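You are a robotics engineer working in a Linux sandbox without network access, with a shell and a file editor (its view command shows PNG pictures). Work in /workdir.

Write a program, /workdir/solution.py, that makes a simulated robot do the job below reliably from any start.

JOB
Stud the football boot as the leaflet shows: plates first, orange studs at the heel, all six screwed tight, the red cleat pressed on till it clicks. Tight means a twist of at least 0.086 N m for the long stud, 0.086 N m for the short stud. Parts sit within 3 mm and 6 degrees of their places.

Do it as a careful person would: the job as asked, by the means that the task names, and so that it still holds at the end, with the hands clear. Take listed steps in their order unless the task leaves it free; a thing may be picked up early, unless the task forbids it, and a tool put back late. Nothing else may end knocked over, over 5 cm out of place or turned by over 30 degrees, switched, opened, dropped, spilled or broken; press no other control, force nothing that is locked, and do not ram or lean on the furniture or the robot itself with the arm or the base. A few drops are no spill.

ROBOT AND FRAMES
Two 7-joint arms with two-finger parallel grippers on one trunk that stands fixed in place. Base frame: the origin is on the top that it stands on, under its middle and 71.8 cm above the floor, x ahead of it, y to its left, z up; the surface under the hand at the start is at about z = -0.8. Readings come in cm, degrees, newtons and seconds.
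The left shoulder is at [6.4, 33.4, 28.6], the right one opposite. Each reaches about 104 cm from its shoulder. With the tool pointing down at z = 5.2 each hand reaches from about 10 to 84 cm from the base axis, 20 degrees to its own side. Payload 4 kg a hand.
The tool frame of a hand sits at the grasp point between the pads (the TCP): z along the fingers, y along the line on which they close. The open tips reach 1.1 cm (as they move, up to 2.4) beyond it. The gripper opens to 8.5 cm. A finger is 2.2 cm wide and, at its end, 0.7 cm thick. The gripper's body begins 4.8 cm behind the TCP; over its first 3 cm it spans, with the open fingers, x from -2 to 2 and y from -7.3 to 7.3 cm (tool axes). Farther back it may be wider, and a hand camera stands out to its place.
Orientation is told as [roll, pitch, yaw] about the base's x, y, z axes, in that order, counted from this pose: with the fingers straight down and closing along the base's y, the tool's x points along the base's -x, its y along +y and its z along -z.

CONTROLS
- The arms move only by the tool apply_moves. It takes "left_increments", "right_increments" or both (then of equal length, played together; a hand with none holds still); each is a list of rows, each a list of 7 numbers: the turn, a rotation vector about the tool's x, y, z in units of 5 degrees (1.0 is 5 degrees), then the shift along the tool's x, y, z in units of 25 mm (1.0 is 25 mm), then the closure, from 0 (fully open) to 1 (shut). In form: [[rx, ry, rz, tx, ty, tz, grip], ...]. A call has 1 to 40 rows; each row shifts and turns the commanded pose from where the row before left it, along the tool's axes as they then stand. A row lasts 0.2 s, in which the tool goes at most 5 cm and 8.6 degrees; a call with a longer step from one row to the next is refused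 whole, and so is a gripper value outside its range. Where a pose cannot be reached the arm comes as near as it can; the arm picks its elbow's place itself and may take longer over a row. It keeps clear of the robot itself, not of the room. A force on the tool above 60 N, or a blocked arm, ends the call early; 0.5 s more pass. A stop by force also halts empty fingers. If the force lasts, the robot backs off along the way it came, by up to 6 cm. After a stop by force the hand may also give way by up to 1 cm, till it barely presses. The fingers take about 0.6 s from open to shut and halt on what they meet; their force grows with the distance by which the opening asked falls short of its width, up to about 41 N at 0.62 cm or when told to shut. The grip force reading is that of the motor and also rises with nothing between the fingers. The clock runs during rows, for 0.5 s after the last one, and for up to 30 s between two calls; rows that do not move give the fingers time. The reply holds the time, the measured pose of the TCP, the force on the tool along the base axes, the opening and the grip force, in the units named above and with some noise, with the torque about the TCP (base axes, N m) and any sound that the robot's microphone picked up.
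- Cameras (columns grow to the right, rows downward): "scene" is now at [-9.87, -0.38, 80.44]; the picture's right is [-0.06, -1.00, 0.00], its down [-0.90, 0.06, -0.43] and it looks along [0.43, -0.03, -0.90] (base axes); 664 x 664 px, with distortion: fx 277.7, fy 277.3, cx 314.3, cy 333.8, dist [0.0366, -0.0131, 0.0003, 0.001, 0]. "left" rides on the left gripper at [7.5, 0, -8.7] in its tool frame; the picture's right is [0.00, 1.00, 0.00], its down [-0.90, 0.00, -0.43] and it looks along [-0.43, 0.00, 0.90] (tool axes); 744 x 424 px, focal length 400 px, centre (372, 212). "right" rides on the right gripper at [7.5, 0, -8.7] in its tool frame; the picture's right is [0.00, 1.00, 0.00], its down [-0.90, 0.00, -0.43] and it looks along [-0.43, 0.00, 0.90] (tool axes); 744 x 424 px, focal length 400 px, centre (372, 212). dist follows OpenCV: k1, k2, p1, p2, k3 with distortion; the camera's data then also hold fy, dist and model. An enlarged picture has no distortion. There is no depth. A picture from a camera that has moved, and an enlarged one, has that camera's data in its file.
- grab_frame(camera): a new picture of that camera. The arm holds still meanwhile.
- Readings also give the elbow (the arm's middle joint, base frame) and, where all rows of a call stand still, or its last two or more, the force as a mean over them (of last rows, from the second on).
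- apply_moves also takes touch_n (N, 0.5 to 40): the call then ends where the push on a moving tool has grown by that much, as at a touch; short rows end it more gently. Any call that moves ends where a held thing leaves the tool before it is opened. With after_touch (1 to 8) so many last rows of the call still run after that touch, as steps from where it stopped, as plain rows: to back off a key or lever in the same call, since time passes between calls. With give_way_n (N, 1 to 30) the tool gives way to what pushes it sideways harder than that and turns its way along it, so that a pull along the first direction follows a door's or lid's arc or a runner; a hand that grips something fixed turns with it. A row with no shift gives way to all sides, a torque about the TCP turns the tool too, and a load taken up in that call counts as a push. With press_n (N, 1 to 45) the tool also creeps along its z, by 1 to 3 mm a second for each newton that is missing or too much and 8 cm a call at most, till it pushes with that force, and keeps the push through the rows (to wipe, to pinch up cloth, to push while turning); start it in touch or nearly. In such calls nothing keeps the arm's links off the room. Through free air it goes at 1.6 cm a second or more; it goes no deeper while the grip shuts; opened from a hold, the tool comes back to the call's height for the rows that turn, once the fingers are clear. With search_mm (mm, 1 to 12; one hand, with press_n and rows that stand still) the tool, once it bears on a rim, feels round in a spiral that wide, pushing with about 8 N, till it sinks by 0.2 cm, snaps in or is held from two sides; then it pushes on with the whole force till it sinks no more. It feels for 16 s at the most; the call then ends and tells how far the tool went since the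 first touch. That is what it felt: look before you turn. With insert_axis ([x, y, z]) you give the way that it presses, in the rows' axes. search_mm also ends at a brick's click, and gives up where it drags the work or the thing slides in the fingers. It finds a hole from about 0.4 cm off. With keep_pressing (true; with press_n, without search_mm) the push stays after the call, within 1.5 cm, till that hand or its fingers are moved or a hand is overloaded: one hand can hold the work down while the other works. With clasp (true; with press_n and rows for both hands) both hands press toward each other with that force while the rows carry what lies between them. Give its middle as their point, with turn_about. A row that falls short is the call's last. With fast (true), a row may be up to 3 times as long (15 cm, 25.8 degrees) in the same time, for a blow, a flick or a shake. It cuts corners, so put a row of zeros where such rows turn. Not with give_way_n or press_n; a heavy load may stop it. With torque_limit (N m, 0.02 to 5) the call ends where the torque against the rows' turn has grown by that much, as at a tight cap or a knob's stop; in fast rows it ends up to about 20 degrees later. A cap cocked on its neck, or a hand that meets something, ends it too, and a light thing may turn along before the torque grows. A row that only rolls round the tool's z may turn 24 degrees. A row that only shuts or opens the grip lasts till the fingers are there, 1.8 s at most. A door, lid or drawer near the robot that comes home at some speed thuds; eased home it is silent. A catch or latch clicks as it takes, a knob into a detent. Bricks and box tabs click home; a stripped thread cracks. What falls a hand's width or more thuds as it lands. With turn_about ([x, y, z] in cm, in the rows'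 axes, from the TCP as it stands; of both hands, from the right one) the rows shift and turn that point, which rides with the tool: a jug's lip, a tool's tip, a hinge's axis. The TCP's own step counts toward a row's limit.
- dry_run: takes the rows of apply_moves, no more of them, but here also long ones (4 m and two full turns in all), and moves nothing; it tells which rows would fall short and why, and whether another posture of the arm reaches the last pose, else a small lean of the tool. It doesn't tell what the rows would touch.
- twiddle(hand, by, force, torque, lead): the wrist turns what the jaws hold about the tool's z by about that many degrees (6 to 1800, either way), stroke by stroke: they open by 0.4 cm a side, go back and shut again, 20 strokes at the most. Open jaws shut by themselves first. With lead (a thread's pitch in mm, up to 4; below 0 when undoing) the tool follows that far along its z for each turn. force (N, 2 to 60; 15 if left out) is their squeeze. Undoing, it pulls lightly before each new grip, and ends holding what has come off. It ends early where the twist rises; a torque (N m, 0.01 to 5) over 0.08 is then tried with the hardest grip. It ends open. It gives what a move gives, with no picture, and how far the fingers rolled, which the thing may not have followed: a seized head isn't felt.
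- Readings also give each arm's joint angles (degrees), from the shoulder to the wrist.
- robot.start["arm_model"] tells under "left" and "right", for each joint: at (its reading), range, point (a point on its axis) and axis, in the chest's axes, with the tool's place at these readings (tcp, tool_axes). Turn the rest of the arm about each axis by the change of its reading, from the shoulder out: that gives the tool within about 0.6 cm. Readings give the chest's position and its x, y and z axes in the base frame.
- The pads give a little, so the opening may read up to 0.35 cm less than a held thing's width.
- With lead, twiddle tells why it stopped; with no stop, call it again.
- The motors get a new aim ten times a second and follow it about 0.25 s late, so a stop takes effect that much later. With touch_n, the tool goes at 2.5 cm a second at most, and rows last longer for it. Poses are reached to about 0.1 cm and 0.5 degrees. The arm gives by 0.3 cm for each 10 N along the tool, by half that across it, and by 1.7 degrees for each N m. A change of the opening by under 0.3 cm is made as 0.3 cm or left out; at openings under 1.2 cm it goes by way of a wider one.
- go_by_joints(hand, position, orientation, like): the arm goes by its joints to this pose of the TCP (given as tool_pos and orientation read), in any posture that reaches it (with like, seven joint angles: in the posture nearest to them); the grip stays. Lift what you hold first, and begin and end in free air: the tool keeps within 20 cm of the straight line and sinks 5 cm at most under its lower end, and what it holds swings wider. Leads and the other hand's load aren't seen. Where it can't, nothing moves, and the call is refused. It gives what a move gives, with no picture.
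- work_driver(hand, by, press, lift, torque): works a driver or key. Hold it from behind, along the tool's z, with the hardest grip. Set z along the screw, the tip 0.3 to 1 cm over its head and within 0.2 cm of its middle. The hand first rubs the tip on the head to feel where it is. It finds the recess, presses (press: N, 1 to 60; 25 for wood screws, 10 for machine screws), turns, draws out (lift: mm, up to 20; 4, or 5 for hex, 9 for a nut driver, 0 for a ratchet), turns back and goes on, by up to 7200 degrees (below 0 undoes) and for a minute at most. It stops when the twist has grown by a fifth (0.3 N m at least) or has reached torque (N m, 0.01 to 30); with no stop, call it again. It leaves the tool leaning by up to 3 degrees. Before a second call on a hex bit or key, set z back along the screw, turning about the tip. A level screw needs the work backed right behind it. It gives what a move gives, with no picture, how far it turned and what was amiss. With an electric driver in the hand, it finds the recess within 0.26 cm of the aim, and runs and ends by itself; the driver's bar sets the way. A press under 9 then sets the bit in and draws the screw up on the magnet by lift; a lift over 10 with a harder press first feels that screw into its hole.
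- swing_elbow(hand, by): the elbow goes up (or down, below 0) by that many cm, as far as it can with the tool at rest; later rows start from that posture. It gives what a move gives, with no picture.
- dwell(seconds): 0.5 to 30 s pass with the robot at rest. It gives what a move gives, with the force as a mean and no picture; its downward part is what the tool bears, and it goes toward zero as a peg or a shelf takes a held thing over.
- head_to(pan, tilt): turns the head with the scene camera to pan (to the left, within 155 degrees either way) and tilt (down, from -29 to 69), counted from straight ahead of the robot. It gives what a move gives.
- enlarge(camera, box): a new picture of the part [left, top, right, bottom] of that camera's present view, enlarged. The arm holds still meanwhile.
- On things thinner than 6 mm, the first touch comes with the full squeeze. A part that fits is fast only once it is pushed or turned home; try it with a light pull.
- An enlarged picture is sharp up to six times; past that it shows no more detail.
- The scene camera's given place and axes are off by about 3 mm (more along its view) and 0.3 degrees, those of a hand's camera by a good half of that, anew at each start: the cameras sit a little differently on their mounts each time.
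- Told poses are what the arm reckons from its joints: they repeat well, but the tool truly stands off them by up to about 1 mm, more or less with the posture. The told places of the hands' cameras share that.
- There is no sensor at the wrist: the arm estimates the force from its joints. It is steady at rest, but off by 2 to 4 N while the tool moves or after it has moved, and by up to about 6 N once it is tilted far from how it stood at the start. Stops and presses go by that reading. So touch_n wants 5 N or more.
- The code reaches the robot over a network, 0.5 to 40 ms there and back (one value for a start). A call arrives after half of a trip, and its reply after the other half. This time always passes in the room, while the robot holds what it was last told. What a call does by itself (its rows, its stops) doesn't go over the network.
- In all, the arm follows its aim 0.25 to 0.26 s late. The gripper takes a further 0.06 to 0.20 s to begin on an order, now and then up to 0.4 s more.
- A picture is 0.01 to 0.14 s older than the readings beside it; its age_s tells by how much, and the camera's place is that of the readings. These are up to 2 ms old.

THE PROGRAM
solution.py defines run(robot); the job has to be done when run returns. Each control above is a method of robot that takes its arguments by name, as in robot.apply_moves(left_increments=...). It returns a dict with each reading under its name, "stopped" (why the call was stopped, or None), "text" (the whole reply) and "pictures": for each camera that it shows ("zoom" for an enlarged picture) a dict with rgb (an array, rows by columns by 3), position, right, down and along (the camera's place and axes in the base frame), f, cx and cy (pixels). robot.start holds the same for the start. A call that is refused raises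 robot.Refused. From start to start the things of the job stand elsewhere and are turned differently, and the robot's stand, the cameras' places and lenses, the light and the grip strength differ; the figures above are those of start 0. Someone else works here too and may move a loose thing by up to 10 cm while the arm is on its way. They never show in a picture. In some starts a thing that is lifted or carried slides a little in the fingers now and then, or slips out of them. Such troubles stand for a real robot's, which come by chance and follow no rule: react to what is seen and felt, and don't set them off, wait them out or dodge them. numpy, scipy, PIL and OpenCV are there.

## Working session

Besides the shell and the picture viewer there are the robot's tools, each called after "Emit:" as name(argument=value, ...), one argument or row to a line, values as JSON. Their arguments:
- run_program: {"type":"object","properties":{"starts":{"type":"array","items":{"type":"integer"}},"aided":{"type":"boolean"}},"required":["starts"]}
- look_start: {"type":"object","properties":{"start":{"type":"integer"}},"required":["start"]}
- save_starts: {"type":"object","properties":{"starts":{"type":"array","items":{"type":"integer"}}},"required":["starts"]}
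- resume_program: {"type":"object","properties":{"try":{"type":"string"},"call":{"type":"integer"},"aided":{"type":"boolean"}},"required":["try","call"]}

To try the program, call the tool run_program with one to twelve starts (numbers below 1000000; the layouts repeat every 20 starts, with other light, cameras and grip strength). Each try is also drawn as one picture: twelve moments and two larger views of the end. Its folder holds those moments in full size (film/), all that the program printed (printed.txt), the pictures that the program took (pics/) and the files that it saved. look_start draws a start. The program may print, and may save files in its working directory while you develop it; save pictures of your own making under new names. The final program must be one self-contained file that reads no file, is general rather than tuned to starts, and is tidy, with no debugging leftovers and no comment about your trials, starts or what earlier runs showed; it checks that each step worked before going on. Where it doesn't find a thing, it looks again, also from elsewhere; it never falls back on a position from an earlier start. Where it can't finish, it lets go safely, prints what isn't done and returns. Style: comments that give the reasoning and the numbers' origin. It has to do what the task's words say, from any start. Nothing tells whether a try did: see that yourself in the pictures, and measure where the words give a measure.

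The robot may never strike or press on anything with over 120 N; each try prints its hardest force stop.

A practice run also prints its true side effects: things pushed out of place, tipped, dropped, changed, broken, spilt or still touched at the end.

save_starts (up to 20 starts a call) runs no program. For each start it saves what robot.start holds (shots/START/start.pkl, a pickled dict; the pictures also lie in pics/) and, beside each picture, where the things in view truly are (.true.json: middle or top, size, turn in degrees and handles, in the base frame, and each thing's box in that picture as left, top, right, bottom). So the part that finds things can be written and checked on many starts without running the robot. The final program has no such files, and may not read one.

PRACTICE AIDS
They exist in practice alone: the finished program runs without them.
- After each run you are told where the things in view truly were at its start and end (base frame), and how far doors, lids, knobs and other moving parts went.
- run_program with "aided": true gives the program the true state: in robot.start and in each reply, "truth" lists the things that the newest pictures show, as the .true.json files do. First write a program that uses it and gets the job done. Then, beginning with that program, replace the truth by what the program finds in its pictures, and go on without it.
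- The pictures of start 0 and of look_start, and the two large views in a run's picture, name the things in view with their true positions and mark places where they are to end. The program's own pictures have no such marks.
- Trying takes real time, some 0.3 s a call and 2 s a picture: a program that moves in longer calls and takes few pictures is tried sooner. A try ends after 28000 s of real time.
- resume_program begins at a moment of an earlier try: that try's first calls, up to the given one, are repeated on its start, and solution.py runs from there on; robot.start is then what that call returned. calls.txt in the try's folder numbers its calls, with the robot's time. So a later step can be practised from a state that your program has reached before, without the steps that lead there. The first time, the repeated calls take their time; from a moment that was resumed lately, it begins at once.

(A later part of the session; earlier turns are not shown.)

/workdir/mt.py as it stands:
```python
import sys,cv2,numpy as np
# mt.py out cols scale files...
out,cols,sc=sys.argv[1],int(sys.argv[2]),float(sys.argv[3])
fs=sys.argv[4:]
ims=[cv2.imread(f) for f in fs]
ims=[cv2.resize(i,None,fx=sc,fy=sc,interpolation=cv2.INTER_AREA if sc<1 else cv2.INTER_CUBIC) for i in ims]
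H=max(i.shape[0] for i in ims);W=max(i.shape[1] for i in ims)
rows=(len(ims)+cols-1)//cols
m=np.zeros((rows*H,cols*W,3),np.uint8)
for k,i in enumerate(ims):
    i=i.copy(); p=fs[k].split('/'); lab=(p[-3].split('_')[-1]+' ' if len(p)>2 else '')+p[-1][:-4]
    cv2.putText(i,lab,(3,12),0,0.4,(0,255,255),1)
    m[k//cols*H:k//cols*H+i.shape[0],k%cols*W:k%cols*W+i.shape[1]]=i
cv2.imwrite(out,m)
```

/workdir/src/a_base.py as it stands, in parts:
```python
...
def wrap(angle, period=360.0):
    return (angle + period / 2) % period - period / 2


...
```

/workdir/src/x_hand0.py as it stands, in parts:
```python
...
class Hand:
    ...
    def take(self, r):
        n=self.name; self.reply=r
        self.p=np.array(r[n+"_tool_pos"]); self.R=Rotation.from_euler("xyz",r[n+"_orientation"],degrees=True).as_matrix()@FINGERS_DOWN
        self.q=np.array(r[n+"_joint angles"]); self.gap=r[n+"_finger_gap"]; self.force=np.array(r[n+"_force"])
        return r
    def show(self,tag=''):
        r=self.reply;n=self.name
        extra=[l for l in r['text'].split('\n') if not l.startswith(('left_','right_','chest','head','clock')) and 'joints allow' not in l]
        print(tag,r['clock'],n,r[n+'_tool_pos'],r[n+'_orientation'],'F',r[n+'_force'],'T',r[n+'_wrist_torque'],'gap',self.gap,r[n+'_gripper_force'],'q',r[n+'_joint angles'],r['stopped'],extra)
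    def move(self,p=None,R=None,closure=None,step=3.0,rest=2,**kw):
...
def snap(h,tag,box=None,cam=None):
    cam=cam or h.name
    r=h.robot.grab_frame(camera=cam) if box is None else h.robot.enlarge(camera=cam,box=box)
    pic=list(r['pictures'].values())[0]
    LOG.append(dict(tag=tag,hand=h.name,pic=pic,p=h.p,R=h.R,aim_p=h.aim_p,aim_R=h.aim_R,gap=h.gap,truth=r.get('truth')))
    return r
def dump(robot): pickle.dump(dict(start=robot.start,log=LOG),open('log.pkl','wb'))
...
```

```bash
cd /workdir; D=$(ls -d runs/* | tail -1); echo $D; sed -E 's/ q \[[^]]*, ([-0-9.]+)\]/ q7 \1/' $D/printed.txt | cut -c1-400 | sed -n 6,48p;  python3 mt.py pics/a.png 4 0.6 $D/pics/*zoom.png
```

```text
runs/006_start0
move [22.2  27.3   4.05] 21.0 right [22.18, 27.31, 4.11] [0.1, 0.1, -85.0] F [0.5, 2.1, -0.2] T [-0.16, 0.12, 0.05] gap 2.56 0.4 q7 18.9 None []
move [22.22 27.29  3.99] 22.1 right [22.18, 27.3, 4.11] [0.1, 0.1, -85.0] F [0.4, 2.2, -0.2] T [-0.17, 0.09, 0.05] gap 2.56 0.1 q7 18.9 None []
move [22.24 27.29  3.93] 23.3 right [22.19, 27.3, 4.11] [0.0, 0.1, -85.0] F [0.1, 1.0, 1.8] T [-0.18, 0.09, 0.06] gap 2.6 0.2 q7 18.9 None []
move [22.24 27.29  3.93] 25.8 right [22.22, 27.27, 4.16] [0.0, 0.2, -85.0] F [-0.1, 1.2, 2.0] T [-0.21, 0.06, 0.09] gap 0.8 40.6 q7 19.0 None []
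move [22.2 27.3 24. ] 28.2 right [22.14, 27.24, 23.99] [0.0, 0.2, -85.0] F [-0.2, 1.1, 0.0] T [-0.11, -0.04, -0.07] gap 0.8 41.1 q7 19.7 None []
move [24.06 -8.36 24.  ] 31.5 right [24.01, -8.39, 23.99] [0.0, 0.1, -92.9] F [-0.6, 2.0, -1.2] T [-0.23, -0.13, 0.01] gap 0.8 41.1 q7 33.7 None []
move [24.06 -8.36 18.8 ] 32.9 right [24.01, -8.45, 18.8] [0.0, 0.1, -92.9] F [0.4, 0.8, -3.0] T [-0.02, -0.07, -0.14] gap 0.8 40.8 q7 33.7 None []
move [24.11 -8.27 18.8 ] 34.0 right [24.06, -8.33, 18.77] [0.0, 0.1, -92.9] F [-0.4, 0.7, -3.6] T [-0.05, -0.17, -0.11] gap 0.8 40.8 q7 33.6 None []
move [24.11 -8.3  18.83] 35.1 right [24.06, -8.33, 18.78] [0.0, 0.1, -92.9] F [-0.4, 0.7, -3.5] T [-0.05, -0.15, -0.13] gap 0.8 40.8 q7 33.6 None []
   TRUE [([24.1, -8.3, 16.1], -93.0, 0, [15.6, 16.7])]
move [24.11 -8.3  17.03] 38.1 right [24.02, -8.36, 17.11] [-0.1, 0.0, -92.9] F [-0.8, 1.2, 1.7] T [-0.26, -0.05, 0.05] gap 0.8 40.5 q7 34.6 None []
   TRUE [([24.0, -8.4, 14.7], -93.0, 0, [14.2, 15.3])]
move [24.02 -8.36 17.11] 40.1 right [24.04, -8.32, 17.09] [-0.1, 0.0, -92.9] F [0.1, 0.1, -0.5] T [-0.12, -0.12, -0.03] gap 1.36 0.0 q7 34.6 None []
move [24.02 -8.36 23.11] 41.6 right [24.05, -8.29, 23.09] [-0.1, 0.0, -92.9] F [-1.7, 1.6, 0.1] T [-0.35, -0.27, -0.14] gap 1.4 0.0 q7 34.0 None []
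   TRUE [([24.1, -8.4, 14.7], -93.0, 0, [14.2, 15.3])]
travel [ 29.45 -23.47  25.  ][ 22.  -3.   0. 121.  -0.  62. 127.] 47.1 right [29.43, -23.48, 25.02] [0.1, 0.2, -31.3] F [-1.0, 1.7, -2.0] T [-0.35, -0.13, 0.08] gap 1.4 0.1 q7 127.2 None []
move [ 29.45 -23.47   6.  ] 49.4 right [29.46, -23.45, 6.02] [0.1, 0.2, -31.3] F [1.6, 0.2, -0.5] T [-0.13, 0.19, -0.07] gap 3.28 0.0 q7 127.5 None []
move [ 29.45 -23.47   2.6 ] 50.8 right [29.5, -23.47, 2.64] [0.1, 0.2, -31.3] F [0.7, 2.0, -1.0] T [-0.3, -0.01, -0.05] gap 3.28 0.1 q7 126.9 None []
move [ 29.4  -23.47   2.56] 51.9 right [29.4, -23.46, 2.64] [0.1, 0.1, -31.3] F [0.5, 2.2, -1.2] T [-0.33, -0.02, -0.06] gap 3.28 0.0 q7 126.8 None []
move [ 29.45 -23.48   2.52] 53.0 right [29.49, -23.47, 2.53] [0.1, 0.2, -31.3] F [-0.2, 2.6, -1.3] T [-0.44, -0.13, -0.15] gap 3.28 0.1 q7 126.9 None []
move [ 29.45 -23.48   2.52] 55.4 right [29.49, -23.47, 2.53] [0.1, 0.1, -30.8] F [-0.2, 3.1, -0.9] T [-0.49, -0.13, -0.1] gap 1.81 41.1 q7 127.1 None []
move [ 29.45 -23.48  22.52] 57.7 right [29.43, -23.48, 22.62] [0.1, 0.2, -30.7] F [-0.3, 2.1, -2.6] T [-0.36, -0.11, 0.01] gap 1.81 40.6 q7 128.0 None []
   TRUE [([29.4, -23.5, 20.8], 149.0, 0, [20.1, 21.6])]
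move [26.16 -8.47 22.  ] 60.3 right [26.17, -8.48, 22.07] [-0.2, 0.3, -93.0] F [-0.5, 1.8, -0.1] T [-0.28, -0.04, -0.07] gap 1.81 40.4 q7 36.0 None []
move [26.16 -8.47 18.5 ] 61.7 right [26.17, -8.48, 18.58] [0.2, 0.0, -93.0] F [0.5, 2.3, -0.5] T [-0.33, -0.03, -0.05] gap 1.81 40.3 q7 34.6 None []
move [26.14 -8.46 18.42] 62.8 right [26.18, -8.49, 18.5] [0.2, 0.0, -93.0] F [0.1, 3.0, -0.6] T [-0.45, -0.07, -0.1] gap 1.81 40.8 q7 34.6 None []
move [26.12 -8.43 18.42] 64.0 right [26.18, -8.48, 18.51] [0.2, 0.0, -93.0] F [0.0, 3.0, -0.5] T [-0.43, -0.09, -0.1] gap 1.81 41.0 q7 34.6 None []
   TRUE [([26.2, -8.4, 16.7], 87.0, 0, [15.9, 17.4])]
move [26.12 -8.43 16.82] 66.0 right [26.12, -8.47, 17.61] [0.1, 0.0, -93.0] F [0.9, 1.6, 0.4] T [-0.3, 0.29, 0.01] gap 1.81 40.8 q7 34.3 stopped in row 8 (right hand): the force on the tool changed by as much as was asked; the commanded pose now lies on the row's line, as far along as the tool got ["stopped in row 8 (right hand): the force on the tool changed by as much as was asked; the commanded
   TRUE [([26.2, -8.5, 15.8], 87.0, 0, [15.0, 16.5])]
twiddle 93.5 right [26.05, -8.65, 17.84] [0.1, 0.1, 59.1] F [-0.8, 2.2, -1.5] T [-0.3, -0.16, -0.05] gap 2.76 0.1 q7 -166.4 None ['fingers rolled: 240.0', 'strokes: 5']
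   TRUE [([26.1, -8.7, 15.7], 172.0, 0, [15.0, 16.5])]
twiddle 121.9 right [26.07, -8.68, 17.76] [0.2, 0.0, 179.0] F [-0.8, 2.0, 0.5] T [-0.33, -0.1, -0.07] gap 2.56 0.1 q7 -53.9 None ['fingers rolled: 240.0', 'strokes: 3']
   TRUE [([26.1, -8.7, 15.7], -68.0, 0, [14.9, 16.4])]
twiddle 141.2 right [26.06, -8.73, 17.75] [0.3, 0.4, 118.5] F [-0.1, 1.5, -1.6] T [-0.21, -0.07, -0.08] gap 2.56 0.0 q7 -112.0 None ['fingers rolled: 240.0', 'strokes: 3']
   TRUE [([26.1, -8.8, 15.6], 51.0, 0, [14.9, 16.4])]
twiddle 171.2 right [26.08, -8.83, 17.72] [0.2, -0.5, -121.0] F [-0.7, 1.6, -2.3] T [-0.28, -0.2, -0.01] gap 2.56 0.0 q7 1.2 None ['fingers rolled: 240.0', 'strokes: 3']
   TRUE [([26.1, -8.9, 15.6], 171.0, 0, [14.8, 16.3])]
move [26.08 -8.83 23.72] 172.7 right [26.05, -8.86, 23.72] [0.2, -0.4, -121.0] F [-0.3, 1.6, -1.6] T [-0.39, -0.05, -0.13] gap 0.0 33.0 q7 4.8 None []
   TRUE [([26.1, -8.9, 15.6], 172.0, 0, [14.8, 16.3])]
travel [ 38.9  -25.66  24.  ][ 12.   9.   0. 111.  -0.  61. 108.] 178.7 right [38.89, -25.69, 23.98] [0.0, -0.1, -60.0] F [-2.2, 1.8, 0.4] T [-0.29, -0.3, -0.08] gap 0.0 33.0 q7 107.1 None []
move [ 38.9  -25.66   6.  ] 181.0 right [38.88, -25.65, 6.0] [0.0, -0.1, -60.1] F [-0.6, 0.5, 0.3] T [0.01, -0.15, -0.04] gap 3.4 0.1 q7 106.3 None []
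move [ 38.9  -25.66   2.55] 182.4 right [38.9, -25.63, 2.56] [0.0, -0.1, -60.1] F [0.5, 1.0, -0.6] T [-0.28, 0.05, -0.02] gap 3.4 0.0 q7 105.7 None []
```

View /workdir/pics/a.png

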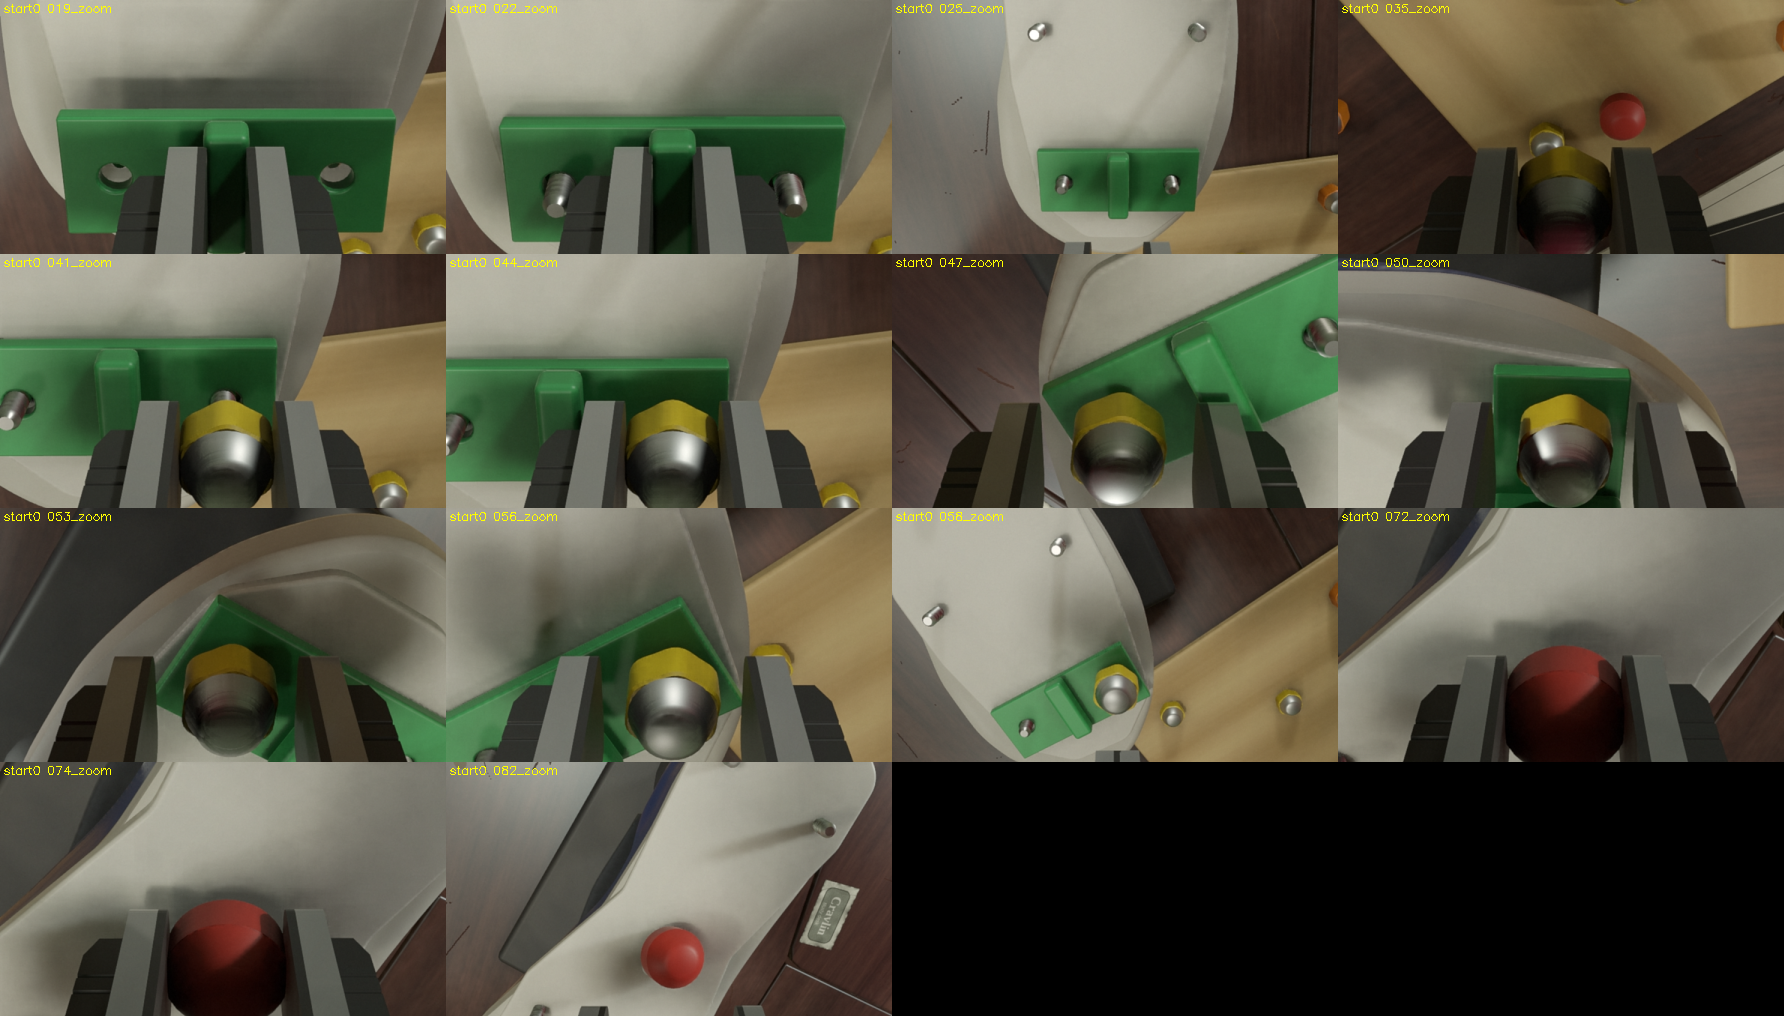

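```bash
cd /workdir; grep -n -B3 -m1 twiddle runs/006_start0/calls.txt; cat > src/x_run3.py <<'E'
def run(robot):
  try:
    H=Hand(robot,'right'); H.closure=1
    def tr(r,name,near):
        print('   TRUE',[(t['centre'],t['yaw'],t['tilt'],t['foot_top_z']) for t in r['truth'] if t['name']=='football boot' or t['name']==name and np.linalg.norm(np.array(t['centre'])[:2]-near[:2])<3])
    Z=[248,170,496,311]
    def rows(rs,tag,**kw):
        r=H.take(robot.apply_moves(right_increments=[[float(x) for x in q] for q in rs],**kw)); H.show(tag); tr(r,'short stud',H.p); return r
    def roll(deg,dz,g,step=22):
        n=int(abs(deg)/step)+1
        return [[0,0,deg/n/5,0,0,dz/n/2.5,g]]*n
    still=lambda g,n=1:[[0]*6+[g]]*n
    op=1-2.6/8.5; cl=1-1.4/8.5
    rows(roll(190,0,1),'first')
    rows(still(op)+[[0,0,0,0,0,-0.42/2.5,op]],'up')
    for k in range(8):
        rows(still(op)+roll(-(160-H.q[6]),0,op)+still(cl)+still(cl,2),'regrip')
        r=rows(roll(320,0,cl,22 if k<5 else 8),'turn',torque_limit=0.15)
        if r['stopped'] and k>4: break
    snap(H,'s',Z)
    for k in range(10): rows(roll(4,0,cl)+still(cl,3),'more')
    for k in range(4): rows(still(1)+roll(10,0,1)+still(1,3),'hard')
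    snap(H,'s',Z)
  finally: dump(robot)
E
python3 - <<'E'
s=open('src/x_hand0.py').read()
s=s.replace("r['stopped'],extra)","[e[:110] for e in extra])")
open('src/x_hand0.py','w').write(s)
E
cat src/a_base.py src/x_hand0.py src/x_run3.py > solution.py
```

```text
33-33 64.0 s enlarge
34-34 66.0 s apply_moves
35-35 66.1 s enlarge
36:36 93.5 s twiddle
```

Emit:
resume_program(
  try="runs/006_start0",
  call=34,
  aided=true,
)

```text
start 0: the program crashed; ended at 125 s after 14 calls; force stops 0; side effects: boot stud ball a is still touched; picture: runs/007_start0/film.png
truly, at the start (base frame, cm): football boot middle [24.5, 0.4, 7.2], turned -93.0 degrees; black stud plate middle [27.9, 19.7, 1.7], turned -85.0 degrees; blue stud plate middle [32.1, 28.2, 1.7], turned -85.0 degrees; green stud plate middle [22.2, 27.3, 1.7], turned -85.0 degrees; long stud middle [31.8, -38.3, 0.2], turned -147.0 degrees; long stud middle [39.3, -16.7, 1.0], turned 30.0 degrees; short stud middle [29.4, -23.5, 0.7], turned 149.0 degrees; short stud middle [38.2, -29.5, 0.7], turned -85.0 degrees; short stud middle [25.2, -18.6, 0.7], turned -85.0 degrees; short stud middle [33.1, -22.3, 0.7], turned -43.0 degrees; centre cleat middle [38.9, -25.7, 0.8], turned 40.0 degrees; football boot leaflet middle [55.2, -23.8, 12.4], turned -85.0 degrees; sticker middle [37.0, 4.0, -0.8], turned -75.0 degrees
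truly, at the end (base frame, cm): football boot middle [24.5, 0.4, 7.2], turned -93.0 degrees; black stud plate middle [27.9, 19.7, 1.7], turned -85.0 degrees; blue stud plate middle [32.1, 28.2, 1.7], turned -85.0 degrees; green stud plate middle [24.0, -8.4, 14.7], turned -94.0 degrees; long stud middle [31.8, -38.3, 0.2], turned -147.0 degrees; long stud middle [39.3, -16.7, 1.0], turned 30.0 degrees; short stud middle [26.2, -8.5, 15.5], turned 25.0 degrees; short stud middle [38.2, -29.5, 0.7], turned -85.0 degrees; short stud middle [25.2, -18.6, 0.7], turned -85.0 degrees; short stud middle [33.1, -22.3, 0.7], turned -43.0 degrees; centre cleat middle [38.9, -25.7, 0.8], turned 40.0 degrees; boot stud board middle [31.7, -24.1, -0.4], turned -85.0 degrees; sticker middle [37.0, 4.0, -0.8], turned -75.0 degrees; football boot leaflet middle [55.2, -23.8, 12.4], turned -85.0 degrees; right desk drawer middle [9.3, -24.5, -10.3], slid to 0.0 (shut 0.0, open 26.0); stud plate board middle [27.5, 23.7, 0.2], turned -85.0 degrees
truly, parts that move: lamp head turns from 0 (shut) to 30 (open) degrees: 0.1 at the start, 0.1 to 0.1 on the way, 0.1 at the end; left desk drawer slides from 0 (shut) to 260 (open) mm: 0 at the start, 0 to 0 on the way, 0 at the end; right desk drawer slides from 0 (shut) to 260 (open) mm: 0 at the start, 0 to 0 on the way, 0 at the end
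TRUE [([24.5, 0.4, 7.2], -93.0, 0, [-0.8, 15.3]), ([26.2, -8.5, 15.6], -64.0, 0, [14.8, 16.3])]
regrip 105.3 right [26.12, -8.56, 18.18] [-0.3, 0.4, -19.8] F [-2.6, -1.6, 4.2] T [-0.24, -0.28, -0.08] gap 1.44 2.5 q [-5.8, 38.9, -85.4, 118.3, 42.9, 65.7, 60.8] ['stopped in row 16 (right hand): the held thing left the tool; the commanded pose is now the measured one']
   TRUE [([24.5, 0.4, 7.2], -93.0, 0, [-0.8, 15.3]), ([26.2, -8.5, 15.6], -64.0, 0, [14.8, 16.3])]
turn 109.7 right [26.25, -8.49, 18.22] [-0.1, -0.4, -163.4] F [-1.2, 1.3, 0.8] T [-0.26, -0.09, -0.11] gap 1.44 1.8 q [57.4, 11.1, 8.8, 120.1, -2.7, 49.2, -30.4] ['stopped in row 8 (right hand): the torque grew by the amount asked; the commanded pose is now the measured one']
   TRUE [([24.5, 0.4, 7.2], -93.0, 0, [-0.8, 15.3]), ([26.2, -8.5, 15.6], 155.0, 0, [14.8, 16.3])]
regrip 114.4 right [26.27, -8.5, 18.21] [0.0, 0.5, 27.0] F [0.6, 1.0, -0.3] T [-0.41, -0.22, 0.0] gap 1.4 1.0 q [-5.5, 46.6, -92.6, 118.1, 49.0, 73.0, 99.9] []
   TRUE [([24.5, 0.4, 7.2], -93.0, 0, [-0.8, 15.3]), ([26.2, -8.5, 15.6], 155.0, 0, [14.8, 16.3])]
turn 119.7 right [26.24, -8.43, 18.29] [0.2, 0.2, 67.2] F [-3.0, 2.8, 0.9] T [-0.29, -0.18, 0.09] gap 1.44 0.8 q [111.3, 42.3, 97.9, 121.4, -44.3, 72.5, -106.9] []
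   TRUE [([24.5, 0.4, 7.2], -93.0, 0, [-0.8, 15.3]), ([26.2, -8.5, 15.5], 25.0, 0, [14.8, 16.3])]
regrip 125.4 right [26.21, -8.55, 18.18] [-0.4, 0.1, -26.1] F [1.4, 0.2, -1.0] T [-0.54, 0.35, 0.09] gap 1.44 1.4 q [-5.4, 36.1, -82.3, 118.2, 40.6, 63.5, 57.6] []
   TRUE [([24.5, 0.4, 7.2], -93.0, 0, [-0.8, 15.3]), ([26.2, -8.5, 15.5], 25.0, 0, [14.8, 16.3])]
Traceback (most recent call last):
  File "solution.py", line 186, in run
    r=rows(roll(320,0,cl,22 if k<5 else 8),'turn',torque_limit=0.15)
  File "solution.py", line 176, in rows
    r=H.take(robot.apply_moves(right_increments=[[float(x) for x in q] for q in rs],**kw)); H.show(tag); tr(r,'short stud',H.p); return r
             ~~~~~~~~~~~~~~~~~^^^^^^^^^^^^^^^^^^^^^^^^^^^^^^^^^^^^^^^^^^^^^^^^^^^^^^^^^^^
Refused: the rows must be a list of 1 to 40 entries
```

```bash
cd /workdir; D=$(ls -d runs/* | tail -1); echo $D; sed -E 's/ q \[[^]]*, ([-0-9.]+)\]/ q7 \1/; s/ right / /' $D/printed.txt | cut -c1-300 | head -48
```

```text
runs/007_start0
first 69.2 [26.12, -8.46, 17.65] [0.1, -0.2, 77.0] F [-1.4, 0.2, -1.0] T [-0.2, -0.12, -0.06] gap 1.81 41.3 q7 -99.3 []
   TRUE [([24.5, 0.4, 7.2], -93.0, 0, [-0.8, 15.3]), ([26.1, -8.5, 15.7], -102.0, 0, [15.0, 16.5])]
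up 70.3 [26.09, -8.46, 18.0] [0.2, -0.2, 76.9] F [-0.9, 1.5, -1.7] T [-0.3, -0.02, -0.14] gap 2.56 0.1 q7 -99.8 []
   TRUE [([24.5, 0.4, 7.2], -93.0, 0, [-0.8, 15.3]), ([26.1, -8.5, 15.7], -102.0, 0, [15.0, 16.5])]
regrip 75.6 [26.12, -8.56, 18.03] [-0.1, -0.1, -23.1] F [-1.4, -2.5, -1.0] T [-0.02, -0.08, -0.01] gap 1.76 19.2 q7 53.7 []
   TRUE [([24.5, 0.4, 7.2], -93.0, 0, [-0.8, 15.3]), ([26.1, -8.5, 15.7], -102.0, 0, [15.0, 16.5])]
turn 80.9 [26.07, -8.51, 17.88] [-0.1, -0.2, 16.7] F [0.6, -3.1, -2.2] T [-0.44, 0.25, 0.06] gap 1.68 17.3 q7 -152.8 []
   TRUE [([24.5, 0.4, 7.2], -93.0, 0, [-0.8, 15.3]), ([26.2, -8.5, 15.7], -50.0, 0, [14.9, 16.4])]
regrip 88.3 [26.09, -8.52, 18.04] [-0.1, 0.2, -30.1] F [-3.5, -1.1, -0.7] T [-0.35, 0.0, -0.06] gap 1.68 19.6 q7 50.7 []
   TRUE [([24.5, 0.4, 7.2], -93.0, 0, [-0.8, 15.3]), ([26.2, -8.5, 15.7], -52.0, 0, [14.9, 16.4])]
turn 90.3 [26.18, -8.44, 18.01] [-0.3, 0.0, -89.0] F [-1.8, 1.3, -0.7] T [-0.33, -0.41, -0.03] gap 1.68 18.9 q7 17.5 ['stopped in row 4 (right hand): the torque grew by the amount asked; the commanded pose is now the measured one']
   TRUE [([24.5, 0.4, 7.2], -93.0, 0, [-0.8, 15.3]), ([26.2, -8.5, 15.7], -111.0, 0, [14.9, 16.4])]
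regrip 94.8 [26.23, -8.48, 17.97] [0.1, 0.0, 53.6] F [3.2, 1.3, -1.2] T [-0.13, 0.06, 0.07] gap 1.68 18.0 q7 124.2 []
   TRUE [([24.5, 0.4, 7.2], -93.0, 0, [-0.8, 15.3]), ([26.2, -8.5, 15.7], -104.0, 0, [14.9, 16.4])]
turn 99.6 [26.13, -8.39, 17.88] [0.5, 0.0, 93.6] F [-3.2, 1.3, 0.4] T [-0.2, 0.0, 0.08] gap 1.68 17.9 q7 -86.5 []
   TRUE [([24.5, 0.4, 7.2], -93.0, 0, [-0.8, 15.3]), ([26.2, -8.5, 15.6], -64.0, 0, [14.8, 16.3])]
regrip 105.3 [26.12, -8.56, 18.18] [-0.3, 0.4, -19.8] F [-2.6, -1.6, 4.2] T [-0.24, -0.28, -0.08] gap 1.44 2.5 q7 60.8 ['stopped in row 16 (right hand): the held thing left the tool; the commanded pose is now the measured one']
   TRUE [([24.5, 0.4, 7.2], -93.0, 0, [-0.8, 15.3]), ([26.2, -8.5, 15.6], -64.0, 0, [14.8, 16.3])]
turn 109.7 [26.25, -8.49, 18.22] [-0.1, -0.4, -163.4] F [-1.2, 1.3, 0.8] T [-0.26, -0.09, -0.11] gap 1.44 1.8 q7 -30.4 ['stopped in row 8 (right hand): the torque grew by the amount asked; the commanded pose is now the measured one']
   TRUE [([24.5, 0.4, 7.2], -93.0, 0, [-0.8, 15.3]), ([26.2, -8.5, 15.6], 155.0, 0, [14.8, 16.3])]
regrip 114.4 [26.27, -8.5, 18.21] [0.0, 0.5, 27.0] F [0.6, 1.0, -0.3] T [-0.41, -0.22, 0.0] gap 1.4 1.0 q7 99.9 []
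   TRUE [([24.5, 0.4, 7.2], -93.0, 0, [-0.8, 15.3]), ([26.2, -8.5, 15.6], 155.0, 0, [14.8, 16.3])]
turn 119.7 [26.24, -8.43, 18.29] [0.2, 0.2, 67.2] F [-3.0, 2.8, 0.9] T [-0.29, -0.18, 0.09] gap 1.44 0.8 q7 -106.9 []
   TRUE [([24.5, 0.4, 7.2], -93.0, 0, [-0.8, 15.3]), ([26.2, -8.5, 15.5], 25.0, 0, [14.8, 16.3])]
regrip 125.4 [26.21, -8.55, 18.18] [-0.4, 0.1, -26.1] F [1.4, 0.2, -1.0] T [-0.54, 0.35, 0.09] gap 1.44 1.4 q7 57.6 []
   TRUE [([24.5, 0.4, 7.2], -93.0, 0, [-0.8, 15.3]), ([26.2, -8.5, 15.5], 25.0, 0, [14.8, 16.3])]
Traceback (most recent call last):
  File "solution.py", line 186, in run
    r=rows(roll(320,0,cl,22 if k<5 else 8),'turn',torque_limit=0.15)
  File "solution.py", line 176, in rows
    r=H.take(robot.apply_moves(right_increments=[[float(x) for x in q] for q in rs],**kw)); H.show(tag); tr(r,'short stud',H.p); return r
             ~~~~~~~~~~~~~~~~~^^^^^^^^^^^^^^^^^^^^^^^^^^^^^^^^^^^^^^^^^^^^^^^^^^^^^^^^^^^
Refused: the rows must be a list of 1 to 40 entries
```

```bash
cd /workdir; cat > src/x_run3.py <<'E'
import time
def run(robot):
  try:
    H=Hand(robot,'right'); H.closure=1; T0=time.time()
    def tr(r,tag):
        t=[t for t in r['truth'] if t['name']=='short stud' and t['centre'][2]>10][0]
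        extra=[l[:150] for l in r['text'].split('\n') if not l.startswith(('left_','right_','chest','head','clock')) and 'joints allow' not in l]
        print(tag,int(time.time()-T0),r['clock'],H.p,r['right_orientation'][2],'F',H.force,'Tz',r['right_wrist_torque'][2],'gap',H.gap,r['right_gripper_force'],'q3,7',H.q[2],H.q[6],'|',t['centre'][:2],t['yaw'],t['foot_top_z'][0],extra)
    Z=[248,170,496,311]
    def rows(rs,tag,**kw):
        r=H.take(robot.apply_moves(right_increments=[[float(x) for x in q] for q in rs],**kw)); tr(r,tag); return r
    def roll(deg,dz,g,step=22):
        n=int(np.ceil(abs(deg)/step))
        return [[0,0,deg/n/5,0,0,dz/n/2.5,g]]*n
    still=lambda g,n=1:[[0]*6+[g]]*n
    up=lambda d,g:[[0,0,0,0,0,-d/2.5,g]]
    op=1-2.6/8.5; cl=1-0.8/8.5
    rows(roll(160,0,1,8),'first')
    rows(still(op)+up(.42,op),'up')
    rows(roll(-240,0,op,8),'r8');rows(roll(240,0,op,11),'r11');rows(roll(-240,0,op,14),'r14');rows(roll(120,0,op,14),'r14')
    for k in range(7): rows(still(op)+up(.12,op)+still(op,2)+still(cl)+still(cl,2),'scan')
    rows(still(op)+up(-.45,op)+still(op,2),'down')
    for kw in (dict(by=720,force=15),dict(by=720,force=15,lead=0.8),dict(by=1500,force=15,lead=0.8,torque=0.15),dict(by=90,force=15,lead=0.8,torque=0.15),dict(by=90,force=15,lead=0.8,torque=0.3),dict(by=90,force=15,lead=0.8,torque=0.5),dict(by=90,force=15,lead=0.8,torque=1.0)):
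        tr(H.take(robot.twiddle(hand='right',**kw)),str(kw))
    snap(H,'s',Z)
  finally: dump(robot)
E
cat src/a_base.py src/x_hand0.py src/x_run3.py > solution.py
```

```text
(no output)
```

Emit:
resume_program(
  try="runs/006_start0",
  call=34,
  aided=true,
)

```text
start 0: the program ran to its end; ended at 127 s after 22 calls; force stops 0; side effects: boot stud ball a is still touched; picture: runs/008_start0/film.png
truly, at the start (base frame, cm): football boot middle [24.5, 0.4, 7.2], turned -93.0 degrees; black stud plate middle [27.9, 19.7, 1.7], turned -85.0 degrees; blue stud plate middle [32.1, 28.2, 1.7], turned -85.0 degrees; green stud plate middle [22.2, 27.3, 1.7], turned -85.0 degrees; long stud middle [31.8, -38.3, 0.2], turned -147.0 degrees; long stud middle [39.3, -16.7, 1.0], turned 30.0 degrees; short stud middle [29.4, -23.5, 0.7], turned 149.0 degrees; short stud middle [38.2, -29.5, 0.7], turned -85.0 degrees; short stud middle [25.2, -18.6, 0.7], turned -85.0 degrees; short stud middle [33.1, -22.3, 0.7], turned -43.0 degrees; centre cleat middle [38.9, -25.7, 0.8], turned 40.0 degrees; football boot leaflet middle [55.2, -23.8, 12.4], turned -85.0 degrees; sticker middle [37.0, 4.0, -0.8], turned -75.0 degrees
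truly, at the end (base frame, cm): football boot middle [24.5, 0.2, 7.2], turned -94.0 degrees; black stud plate middle [27.9, 19.7, 1.7], turned -85.0 degrees; blue stud plate middle [32.1, 28.2, 1.7], turned -85.0 degrees; green stud plate middle [23.9, -8.6, 14.7], turned -94.0 degrees; long stud middle [31.8, -38.3, 0.2], turned -147.0 degrees; long stud middle [39.3, -16.7, 1.0], turned 30.0 degrees; short stud middle [26.0, -8.7, 15.8], turned -76.0 degrees; short stud middle [38.2, -29.5, 0.7], turned -85.0 degrees; short stud middle [25.2, -18.6, 0.7], turned -85.0 degrees; short stud middle [33.1, -22.3, 0.7], turned -43.0 degrees; centre cleat middle [38.9, -25.7, 0.8], turned 40.0 degrees; boot stud board middle [31.7, -24.1, -0.4], turned -85.0 degrees; sticker middle [37.0, 4.0, -0.8], turned -75.0 degrees; football boot leaflet middle [55.2, -23.8, 12.4], turned -85.0 degrees; lamp head middle [65.0, 46.0, 33.5], turned to 0.1 degrees (shut 0.0, open 30.0); right desk drawer middle [9.3, -24.5, -10.3], slid to 0.0 (shut 0.0, open 26.0)
truly, parts that move: right desk drawer slides from 0 (shut) to 260 (open) mm: 0 at the start, 0 to 0 on the way, 0 at the end; lamp head turns from 0 (shut) to 30 (open) degrees: 0.1 at the start, 0.1 to 0.1 on the way, 0.1 at the end
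99.8 [26.24 -8.51 18.48] -133.1 F [1.8 0.  1.6] Tz 0.1 gap 1.36 25.7 q3,7 -30.7 -13.6 | [26.1, -8.7] -70.0 15.0 []
scan 48 102.1 [26.26 -8.5  18.58] -133.3 F [2.4 0.4 2.6] Tz -0.05 gap 1.27 23.7 q3,7 -30.7 -13.7 | [26.1, -8.7] -72.0 15.0 []
scan 51 104.5 [26.18 -8.54 18.66] -133.0 F [2.  0.  0.4] Tz -0.06 gap 1.2 18.1 q3,7 -30.8 -13.5 | [26.1, -8.7] -72.0 15.0 []
scan 55 107.8 [26.14 -8.4  18.93] -133.1 F [-0.2  2.4  2.5] Tz -0.11 gap 0.8 0.0 q3,7 -30.9 -13.2 | [26.1, -8.7] -74.0 15.0 []
scan 59 110.8 [26.19 -8.48 18.88] -133.2 F [ 2.   0.2 -0.1] Tz -0.01 gap 0.84 1.1 q3,7 -30.8 -13.4 | [26.1, -8.7] -74.0 15.0 []
down 61 112.5 [26.12 -8.45 18.43] -133.2 F [ 1.6  1.3 -1.4] Tz -0.07 gap 2.65 0.0 q3,7 -30.7 -13.3 | [26.1, -8.7] -74.0 15.0 []
{'by': 720, 'force': 15} 65 114.6 [26.2  -8.61 18.96] -133.1 F [ 1.8  2.5 -0.8] Tz 0.05 gap 0.0 30.7 q3,7 -30.8 -12.5 | [26.0, -8.7] -76.0 15.0 ['fingers rolled: 0.0', 'strokes: 0', 'stopped: the grip shut on nothing']
{'by': 720, 'force': 15, 'lead': 0.8} 69 116.7 [26.21 -8.6  18.96] -133.1 F [ 1.9  2.4 -0.8] Tz 0.03 gap 0.0 30.2 q3,7 -30.8 -12.5 | [26.0, -8.7] -76.0 15.0 ['fingers rolled: 0.0', 'strokes: 0', 'stopped: the jaws are shut, and hold nothing']
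{'by': 1500, 'force': 15, 'lead': 0.8, 'torque': 0.15} 73 118.7 [26.21 -8.6  18.96] -133.1 F [ 1.9  2.5 -1. ] Tz 0.03 gap 0.0 30.7 q3,7 -30.8 -12.5 | [26.0, -8.7] -76.0 15.0 ['fingers rolled: 0.0', 'strokes: 0', 'stopped: the jaws are shut, and hold nothing']
{'by': 90, 'force': 15, 'lead': 0.8, 'torque': 0.15} 76 120.8 [26.21 -8.6  18.96] -133.1 F [ 1.7  2.5 -1. ] Tz 0.04 gap 0.0 29.9 q3,7 -30.8 -12.5 | [26.0, -8.7] -76.0 15.0 ['fingers rolled: 0.0', 'strokes: 0', 'stopped: the jaws are shut, and hold nothing']
{'by': 90, 'force': 15, 'lead': 0.8, 'torque': 0.3} 80 122.8 [26.21 -8.6  18.96] -133.1 F [ 1.8  2.5 -1. ] Tz 0.03 gap 0.0 30.8 q3,7 -30.8 -12.5 | [26.0, -8.7] -76.0 15.0 ['fingers rolled: 0.0', 'strokes: 0', 'stopped: the jaws are shut, and hold nothing']
{'by': 90, 'force': 15, 'lead': 0.8, 'torque': 0.5} 84 124.8 [26.21 -8.6  18.96] -133.1 F [ 1.8  2.4 -0.9] Tz 0.05 gap 0.0 30.3 q3,7 -30.8 -12.5 | [26.0, -8.7] -76.0 15.0 ['fingers rolled: 0.0', 'strokes: 0', 'stopped: the jaws are shut, and hold nothing']
{'by': 90, 'force': 15, 'lead': 0.8, 'torque': 1.0} 87 126.9 [26.21 -8.6  18.96] -133.1 F [ 1.9  2.4 -0.9] Tz 0.03 gap 0.0 30.1 q3,7 -30.8 -12.5 | [26.0, -8.7] -76.0 15.0 ['fingers rolled: 0.0', 'strokes: 0', 'stopped: the jaws are shut, and hold nothing']
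```

```bash
cd /workdir; D=$(ls -d runs/* | tail -1); echo $D; head -15 $D/printed.txt
```

```text
runs/008_start0
first 10 70.6 [26.11 -8.57 17.69] 106.8 F [-0.6 -3.9  3.6] Tz 0.0 gap 1.81 40.7 q3,7 17.4 -118.1 | [26.2, -8.6] -72.0 15.0 []
up 13 72.2 [26.12 -8.45 18.04] 106.7 F [-0.6 -0.9 -1.1] Tz 0.04 gap 2.56 0.1 q3,7 17.4 -118.7 | [26.2, -8.6] -73.0 15.0 []
r8 19 78.7 [26.13 -8.47 17.99] -12.9 F [ 0.7  1.1 -0.7] Tz -0.1 gap 2.56 0.1 q3,7 -23.8 109.5 | [26.2, -8.6] -73.0 15.0 []
r11 25 83.6 [26.13 -8.42 18.06] 106.8 F [-0.3  1.3  0.7] Tz -0.06 gap 2.56 0.1 q3,7 16.7 -118.7 | [26.2, -8.6] -73.0 15.0 []
r14 28 87.9 [26.15 -8.44 18.05] -13.0 F [-0.2  1.   0. ] Tz -0.03 gap 2.6 0.0 q3,7 -72.5 80.3 | [26.2, -8.6] -73.0 15.0 []
r14 31 90.2 [26.14 -8.41 17.97] -133.1 F [-1.6  1.9 -1.8] Tz 0.05 gap 2.56 0.1 q3,7 -30.6 -13.9 | [26.2, -8.6] -73.0 15.0 []
scan 34 93.1 [26.29 -8.51 18.4 ] -133.1 F [-0.2  0.2  3.5] Tz -0.01 gap 1.4 40.7 q3,7 -30.7 -13.3 | [26.2, -8.6] -69.0 15.0 []
scan 40 96.8 [26.2  -8.56 18.38] -133.1 F [ 0.7 -1.1  1.3] Tz 0.02 gap 1.44 32.9 q3,7 -30.7 -13.9 | [26.2, -8.6] -68.0 15.0 []
scan 45 99.8 [26.24 -8.51 18.48] -133.1 F [1.8 0.  1.6] Tz 0.1 gap 1.36 25.7 q3,7 -30.7 -13.6 | [26.1, -8.7] -70.0 15.0 []
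scan 48 102.1 [26.26 -8.5  18.58] -133.3 F [2.4 0.4 2.6] Tz -0.05 gap 1.27 23.7 q3,7 -30.7 -13.7 | [26.1, -8.7] -72.0 15.0 []
scan 51 104.5 [26.18 -8.54 18.66] -133.0 F [2.  0.  0.4] Tz -0.06 gap 1.2 18.1 q3,7 -30.8 -13.5 | [26.1, -8.7] -72.0 15.0 []
scan 55 107.8 [26.14 -8.4  18.93] -133.1 F [-0.2  2.4  2.5] Tz -0.11 gap 0.8 0.0 q3,7 -30.9 -13.2 | [26.1, -8.7] -74.0 15.0 []
scan 59 110.8 [26.19 -8.48 18.88] -133.2 F [ 2.   0.2 -0.1] Tz -0.01 gap 0.84 1.1 q3,7 -30.8 -13.4 | [26.1, -8.7] -74.0 15.0 []
down 61 112.5 [26.12 -8.45 18.43] -133.2 F [ 1.6  1.3 -1.4] Tz -0.07 gap 2.65 0.0 q3,7 -30.7 -13.3 | [26.1, -8.7] -74.0 15.0 []
{'by': 720, 'force': 15} 65 114.6 [26.2  -8.61 18.96] -133.1 F [ 1.8  2.5 -0.8] Tz 0.05 gap 0.0 30.7 q3,7 -30.8 -12.5 | [26.0, -8.7] -76.0 15.0 ['fingers rolled: 0.0', 'strokes: 0', 'stopped: the grip shut on nothing']
```

```bash
cd /workdir; python3 - <<'E'
s=open('src/x_run3.py').read()
a=s.index("    op=1-2.6/8.5"); b=s.index("    snap(H,'s',Z)")
s=s[:a]+'''    op=1-2.35/8.5; cl=1-1.35/8.5
    rows(roll(120,0,1,11),'first')
    rows(still(op)+up(.3,op),'up')
    for k in range(5): rows(still(op)+roll(-240,0,op,11)+still(cl),'back'); rows(roll(240,0,cl,11),'turn',torque_limit=0.3)
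    # rib lies toward -x of this post; at yaw -183 the tool's x points away from it
    rows(still(op)+roll(-wrap(177-H.reply['right_orientation'][2]),0,op,11)+[[0,0,0,.5/2.5,0,0,op]]+up(17.4-H.p[2],op)+roll(33,0,op,11),'side',turn_about=[0,0,0]) if False else None
    rows(still(op)+roll(-wrap(177-H.reply['right_orientation'][2]),0,op,11)+[[0,0,0,.5/2.5,0,0,op]]+up(17.33-H.p[2],op),'side')
    A=dict(turn_about=[-.5,0,0])
    snap(H,'s',Z)
    for k in range(22):
        rows(still(op)+roll(-wrap(210-H.reply['right_orientation'][2]),0,op,8)+still(op)+still(cl),'back',**A)
        r=rows(roll(66,0,cl,8),'turn',torque_limit=0.2,**A)
        if r['stopped']: break
    snap(H,'s',Z)
    rows(still(cl,3),'rest')
    rows(still(op)+roll(-wrap(211-H.reply['right_orientation'][2]),0,op,8)+still(op)+still(1)+still(1,3),'back',**A)
    for k in range(8): rows(roll(3,0,1,1.5)+still(1,3),'more',**A)
    for k in range(4): rows(roll(10,0,1,2)+still(1,3),'more',**A)
    rows(still(op)+up(3,op),'off')
'''+s[b:]
open('src/x_run3.py','w').write(s)
E
cat src/a_base.py src/x_hand0.py src/x_run3.py > solution.py
```

```text
(no output)
```

Emit:
resume_program(
  try="runs/006_start0",
  call=34,
  aided=true,
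)

```text
start 0: the program ran to its end; ended at 226 s after 53 calls; force stops 0; side effects: none; picture: runs/009_start0/film.png
truly, at the start (base frame, cm): football boot middle [24.5, 0.4, 7.2], turned -93.0 degrees; black stud plate middle [27.9, 19.7, 1.7], turned -85.0 degrees; blue stud plate middle [32.1, 28.2, 1.7], turned -85.0 degrees; green stud plate middle [22.2, 27.3, 1.7], turned -85.0 degrees; long stud middle [31.8, -38.3, 0.2], turned -147.0 degrees; long stud middle [39.3, -16.7, 1.0], turned 30.0 degrees; short stud middle [29.4, -23.5, 0.7], turned 149.0 degrees; short stud middle [38.2, -29.5, 0.7], turned -85.0 degrees; short stud middle [25.2, -18.6, 0.7], turned -85.0 degrees; short stud middle [33.1, -22.3, 0.7], turned -43.0 degrees; centre cleat middle [38.9, -25.7, 0.8], turned 40.0 degrees; football boot leaflet middle [55.2, -23.8, 12.4], turned -85.0 degrees; sticker middle [37.0, 4.0, -0.8], turned -75.0 degrees
truly, at the end (base frame, cm): football boot middle [24.5, 0.4, 7.2], turned -93.0 degrees; black stud plate middle [27.9, 19.7, 1.7], turned -85.0 degrees; blue stud plate middle [32.1, 28.2, 1.7], turned -85.0 degrees; green stud plate middle [24.0, -8.4, 14.7], turned -94.0 degrees; long stud middle [31.8, -38.3, 0.2], turned -147.0 degrees; short stud middle [26.1, -8.5, 15.3], turned 149.0 degrees; short stud middle [38.2, -29.5, 0.7], turned -85.0 degrees; short stud middle [25.2, -18.6, 0.7], turned -85.0 degrees; short stud middle [33.1, -22.3, 0.7], turned -43.0 degrees; centre cleat middle [38.9, -25.7, 0.8], turned 40.0 degrees; boot stud board middle [31.7, -24.1, -0.4], turned -85.0 degrees; sticker middle [37.0, 4.0, -0.8], turned -75.0 degrees; football boot leaflet middle [55.2, -23.8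, 12.4], turned -85.0 degrees; lamp head middle [65.0, 46.0, 33.5], turned to 0.1 degrees (shut 0.0, open 30.0); sponge middle [28.3, 56.6, 0.8]; right trainer middle [38.7, 41.2, 3.9], turned -24.0 degrees
truly, parts that move: right desk drawer slides from 0 (shut) to 260 (open) mm: 0 at the start, 0 to 0 on the way, 0 at the end; lamp head turns from 0 (shut) to 30 (open) degrees: 0.1 at the start, 0.1 to 0.1 on the way, 0.1 at the end
1.2] Tz 0.02 gap 1.81 23.6 q3,7 -12.4 -24.8 | [26.1, -8.5] -12.0 14.6 []
turn 213 192.1 [26.56 -8.85 17.33] 143.9 F [ 1.1 -4.5 -1.4] Tz 0.05 gap 1.81 23.9 q3,7 -0.7 -86.1 | [26.1, -8.5] -78.0 14.6 []
back 219 196.1 [26.61 -8.21 17.41] -149.9 F [ 3.6 -2.  -0.8] Tz -0.09 gap 1.68 19.5 q3,7 -13.1 -24.6 | [26.1, -8.5] -81.0 14.6 []
turn 228 199.1 [26.57 -8.89 17.39] 144.7 F [ 2.6 -0.7 -1.3] Tz 0.06 gap 1.68 19.3 q3,7 -1.5 -85.8 | [26.1, -8.5] -147.0 14.6 ['stopped in row 9 (right hand): the torque grew by the amount asked; the commanded pose is now the measured one']
rest 231 200.3 [26.57 -8.89 17.39] 144.7 F [ 1.5  0.  -1.3] Tz 0.04 gap 1.68 19.5 q3,7 -1.5 -85.8 | [26.1, -8.5] -147.0 14.6 []
back 236 204.4 [26.57 -8.23 17.38] -148.8 F [-0.2  3.7 -0.5] Tz -0.01 gap 1.81 40.8 q3,7 -13.7 -24.2 | [26.1, -8.5] -147.0 14.6 []
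more 239 205.9 [26.59 -8.26 17.38] -151.5 F [-0.7  3.4  0.1] Tz 0.04 gap 1.81 40.4 q3,7 -13.2 -26.7 | [26.1, -8.5] -149.0 14.6 []
more 242 207.5 [26.6  -8.29 17.4 ] -154.7 F [-0.3  3.6 -0.4] Tz 0.09 gap 1.81 40.8 q3,7 -12.6 -29.6 | [26.1, -8.5] -153.0 14.6 []
more 245 209.0 [26.61 -8.32 17.4 ] -157.8 F [-1.3  2.8 -1.6] Tz 0.1 gap 1.81 41.0 q3,7 -12.1 -32.5 | [26.1, -8.5] -156.0 14.6 []
more 248 210.5 [26.63 -8.33 17.38] -160.6 F [-0.9  2.7 -1.3] Tz 0.12 gap 1.81 40.6 q3,7 -11.6 -35.1 | [26.1, -8.5] -159.0 14.6 []
more 251 212.1 [26.64 -8.36 17.38] -163.8 F [-0.3  3.5 -2.3] Tz 0.04 gap 1.81 41.1 q3,7 -11.0 -38.0 | [26.1, -8.5] -162.0 14.6 []
more 254 213.6 [26.65 -8.44 17.37] -166.9 F [ 0.5  3.6 -2. ] Tz -0.02 gap 1.81 41.1 q3,7 -10.4 -40.8 | [26.1, -8.5] -165.0 14.6 []
more 257 215.2 [26.65 -8.46 17.37] -169.6 F [ 0.6  3.8 -1.6] Tz 0.02 gap 1.81 41.2 q3,7 -9.9 -43.3 | [26.1, -8.5] -167.0 14.6 []
more 260 216.7 [26.65 -8.49 17.37] -172.7 F [-0.6  3.6 -1.6] Tz 0.1 gap 1.81 40.6 q3,7 -9.4 -46.2 | [26.1, -8.5] -171.0 14.6 []
more 263 218.8 [26.65 -8.57 17.38] 177.2 F [-0.6  2.2 -0.8] Tz 0.01 gap 1.81 40.6 q3,7 -7.6 -55.6 | [26.1, -8.5] 179.0 14.6 []
more 268 221.0 [26.66 -8.66 17.37] 167.3 F [-0.1  1.8 -2. ] Tz -0.04 gap 1.81 40.7 q3,7 -5.9 -64.7 | [26.1, -8.5] 169.0 14.6 []
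more 272 223.1 [26.62 -8.75 17.38] 157.4 F [ 0.9  1.  -0.5] Tz 0.02 gap 1.81 40.7 q3,7 -4.2 -73.9 | [26.1, -8.5] 160.0 14.6 []
more 276 225.3 [26.58 -8.83 17.38] 147.2 F [-0.1  0.7 -0.2] Tz 0.06 gap 1.81 41.0 q3,7 -2.5 -83.4 | [26.1, -8.5] 149.0 14.6 []
off 277 226.4 [26.53 -8.87 20.41] 147.2 F [-1.8  1.8 -1.5] Tz -0.1 gap 2.37 0.0 q3,7 -2.6 -83.2 | [26.1, -8.5] 149.0 14.6 []
```

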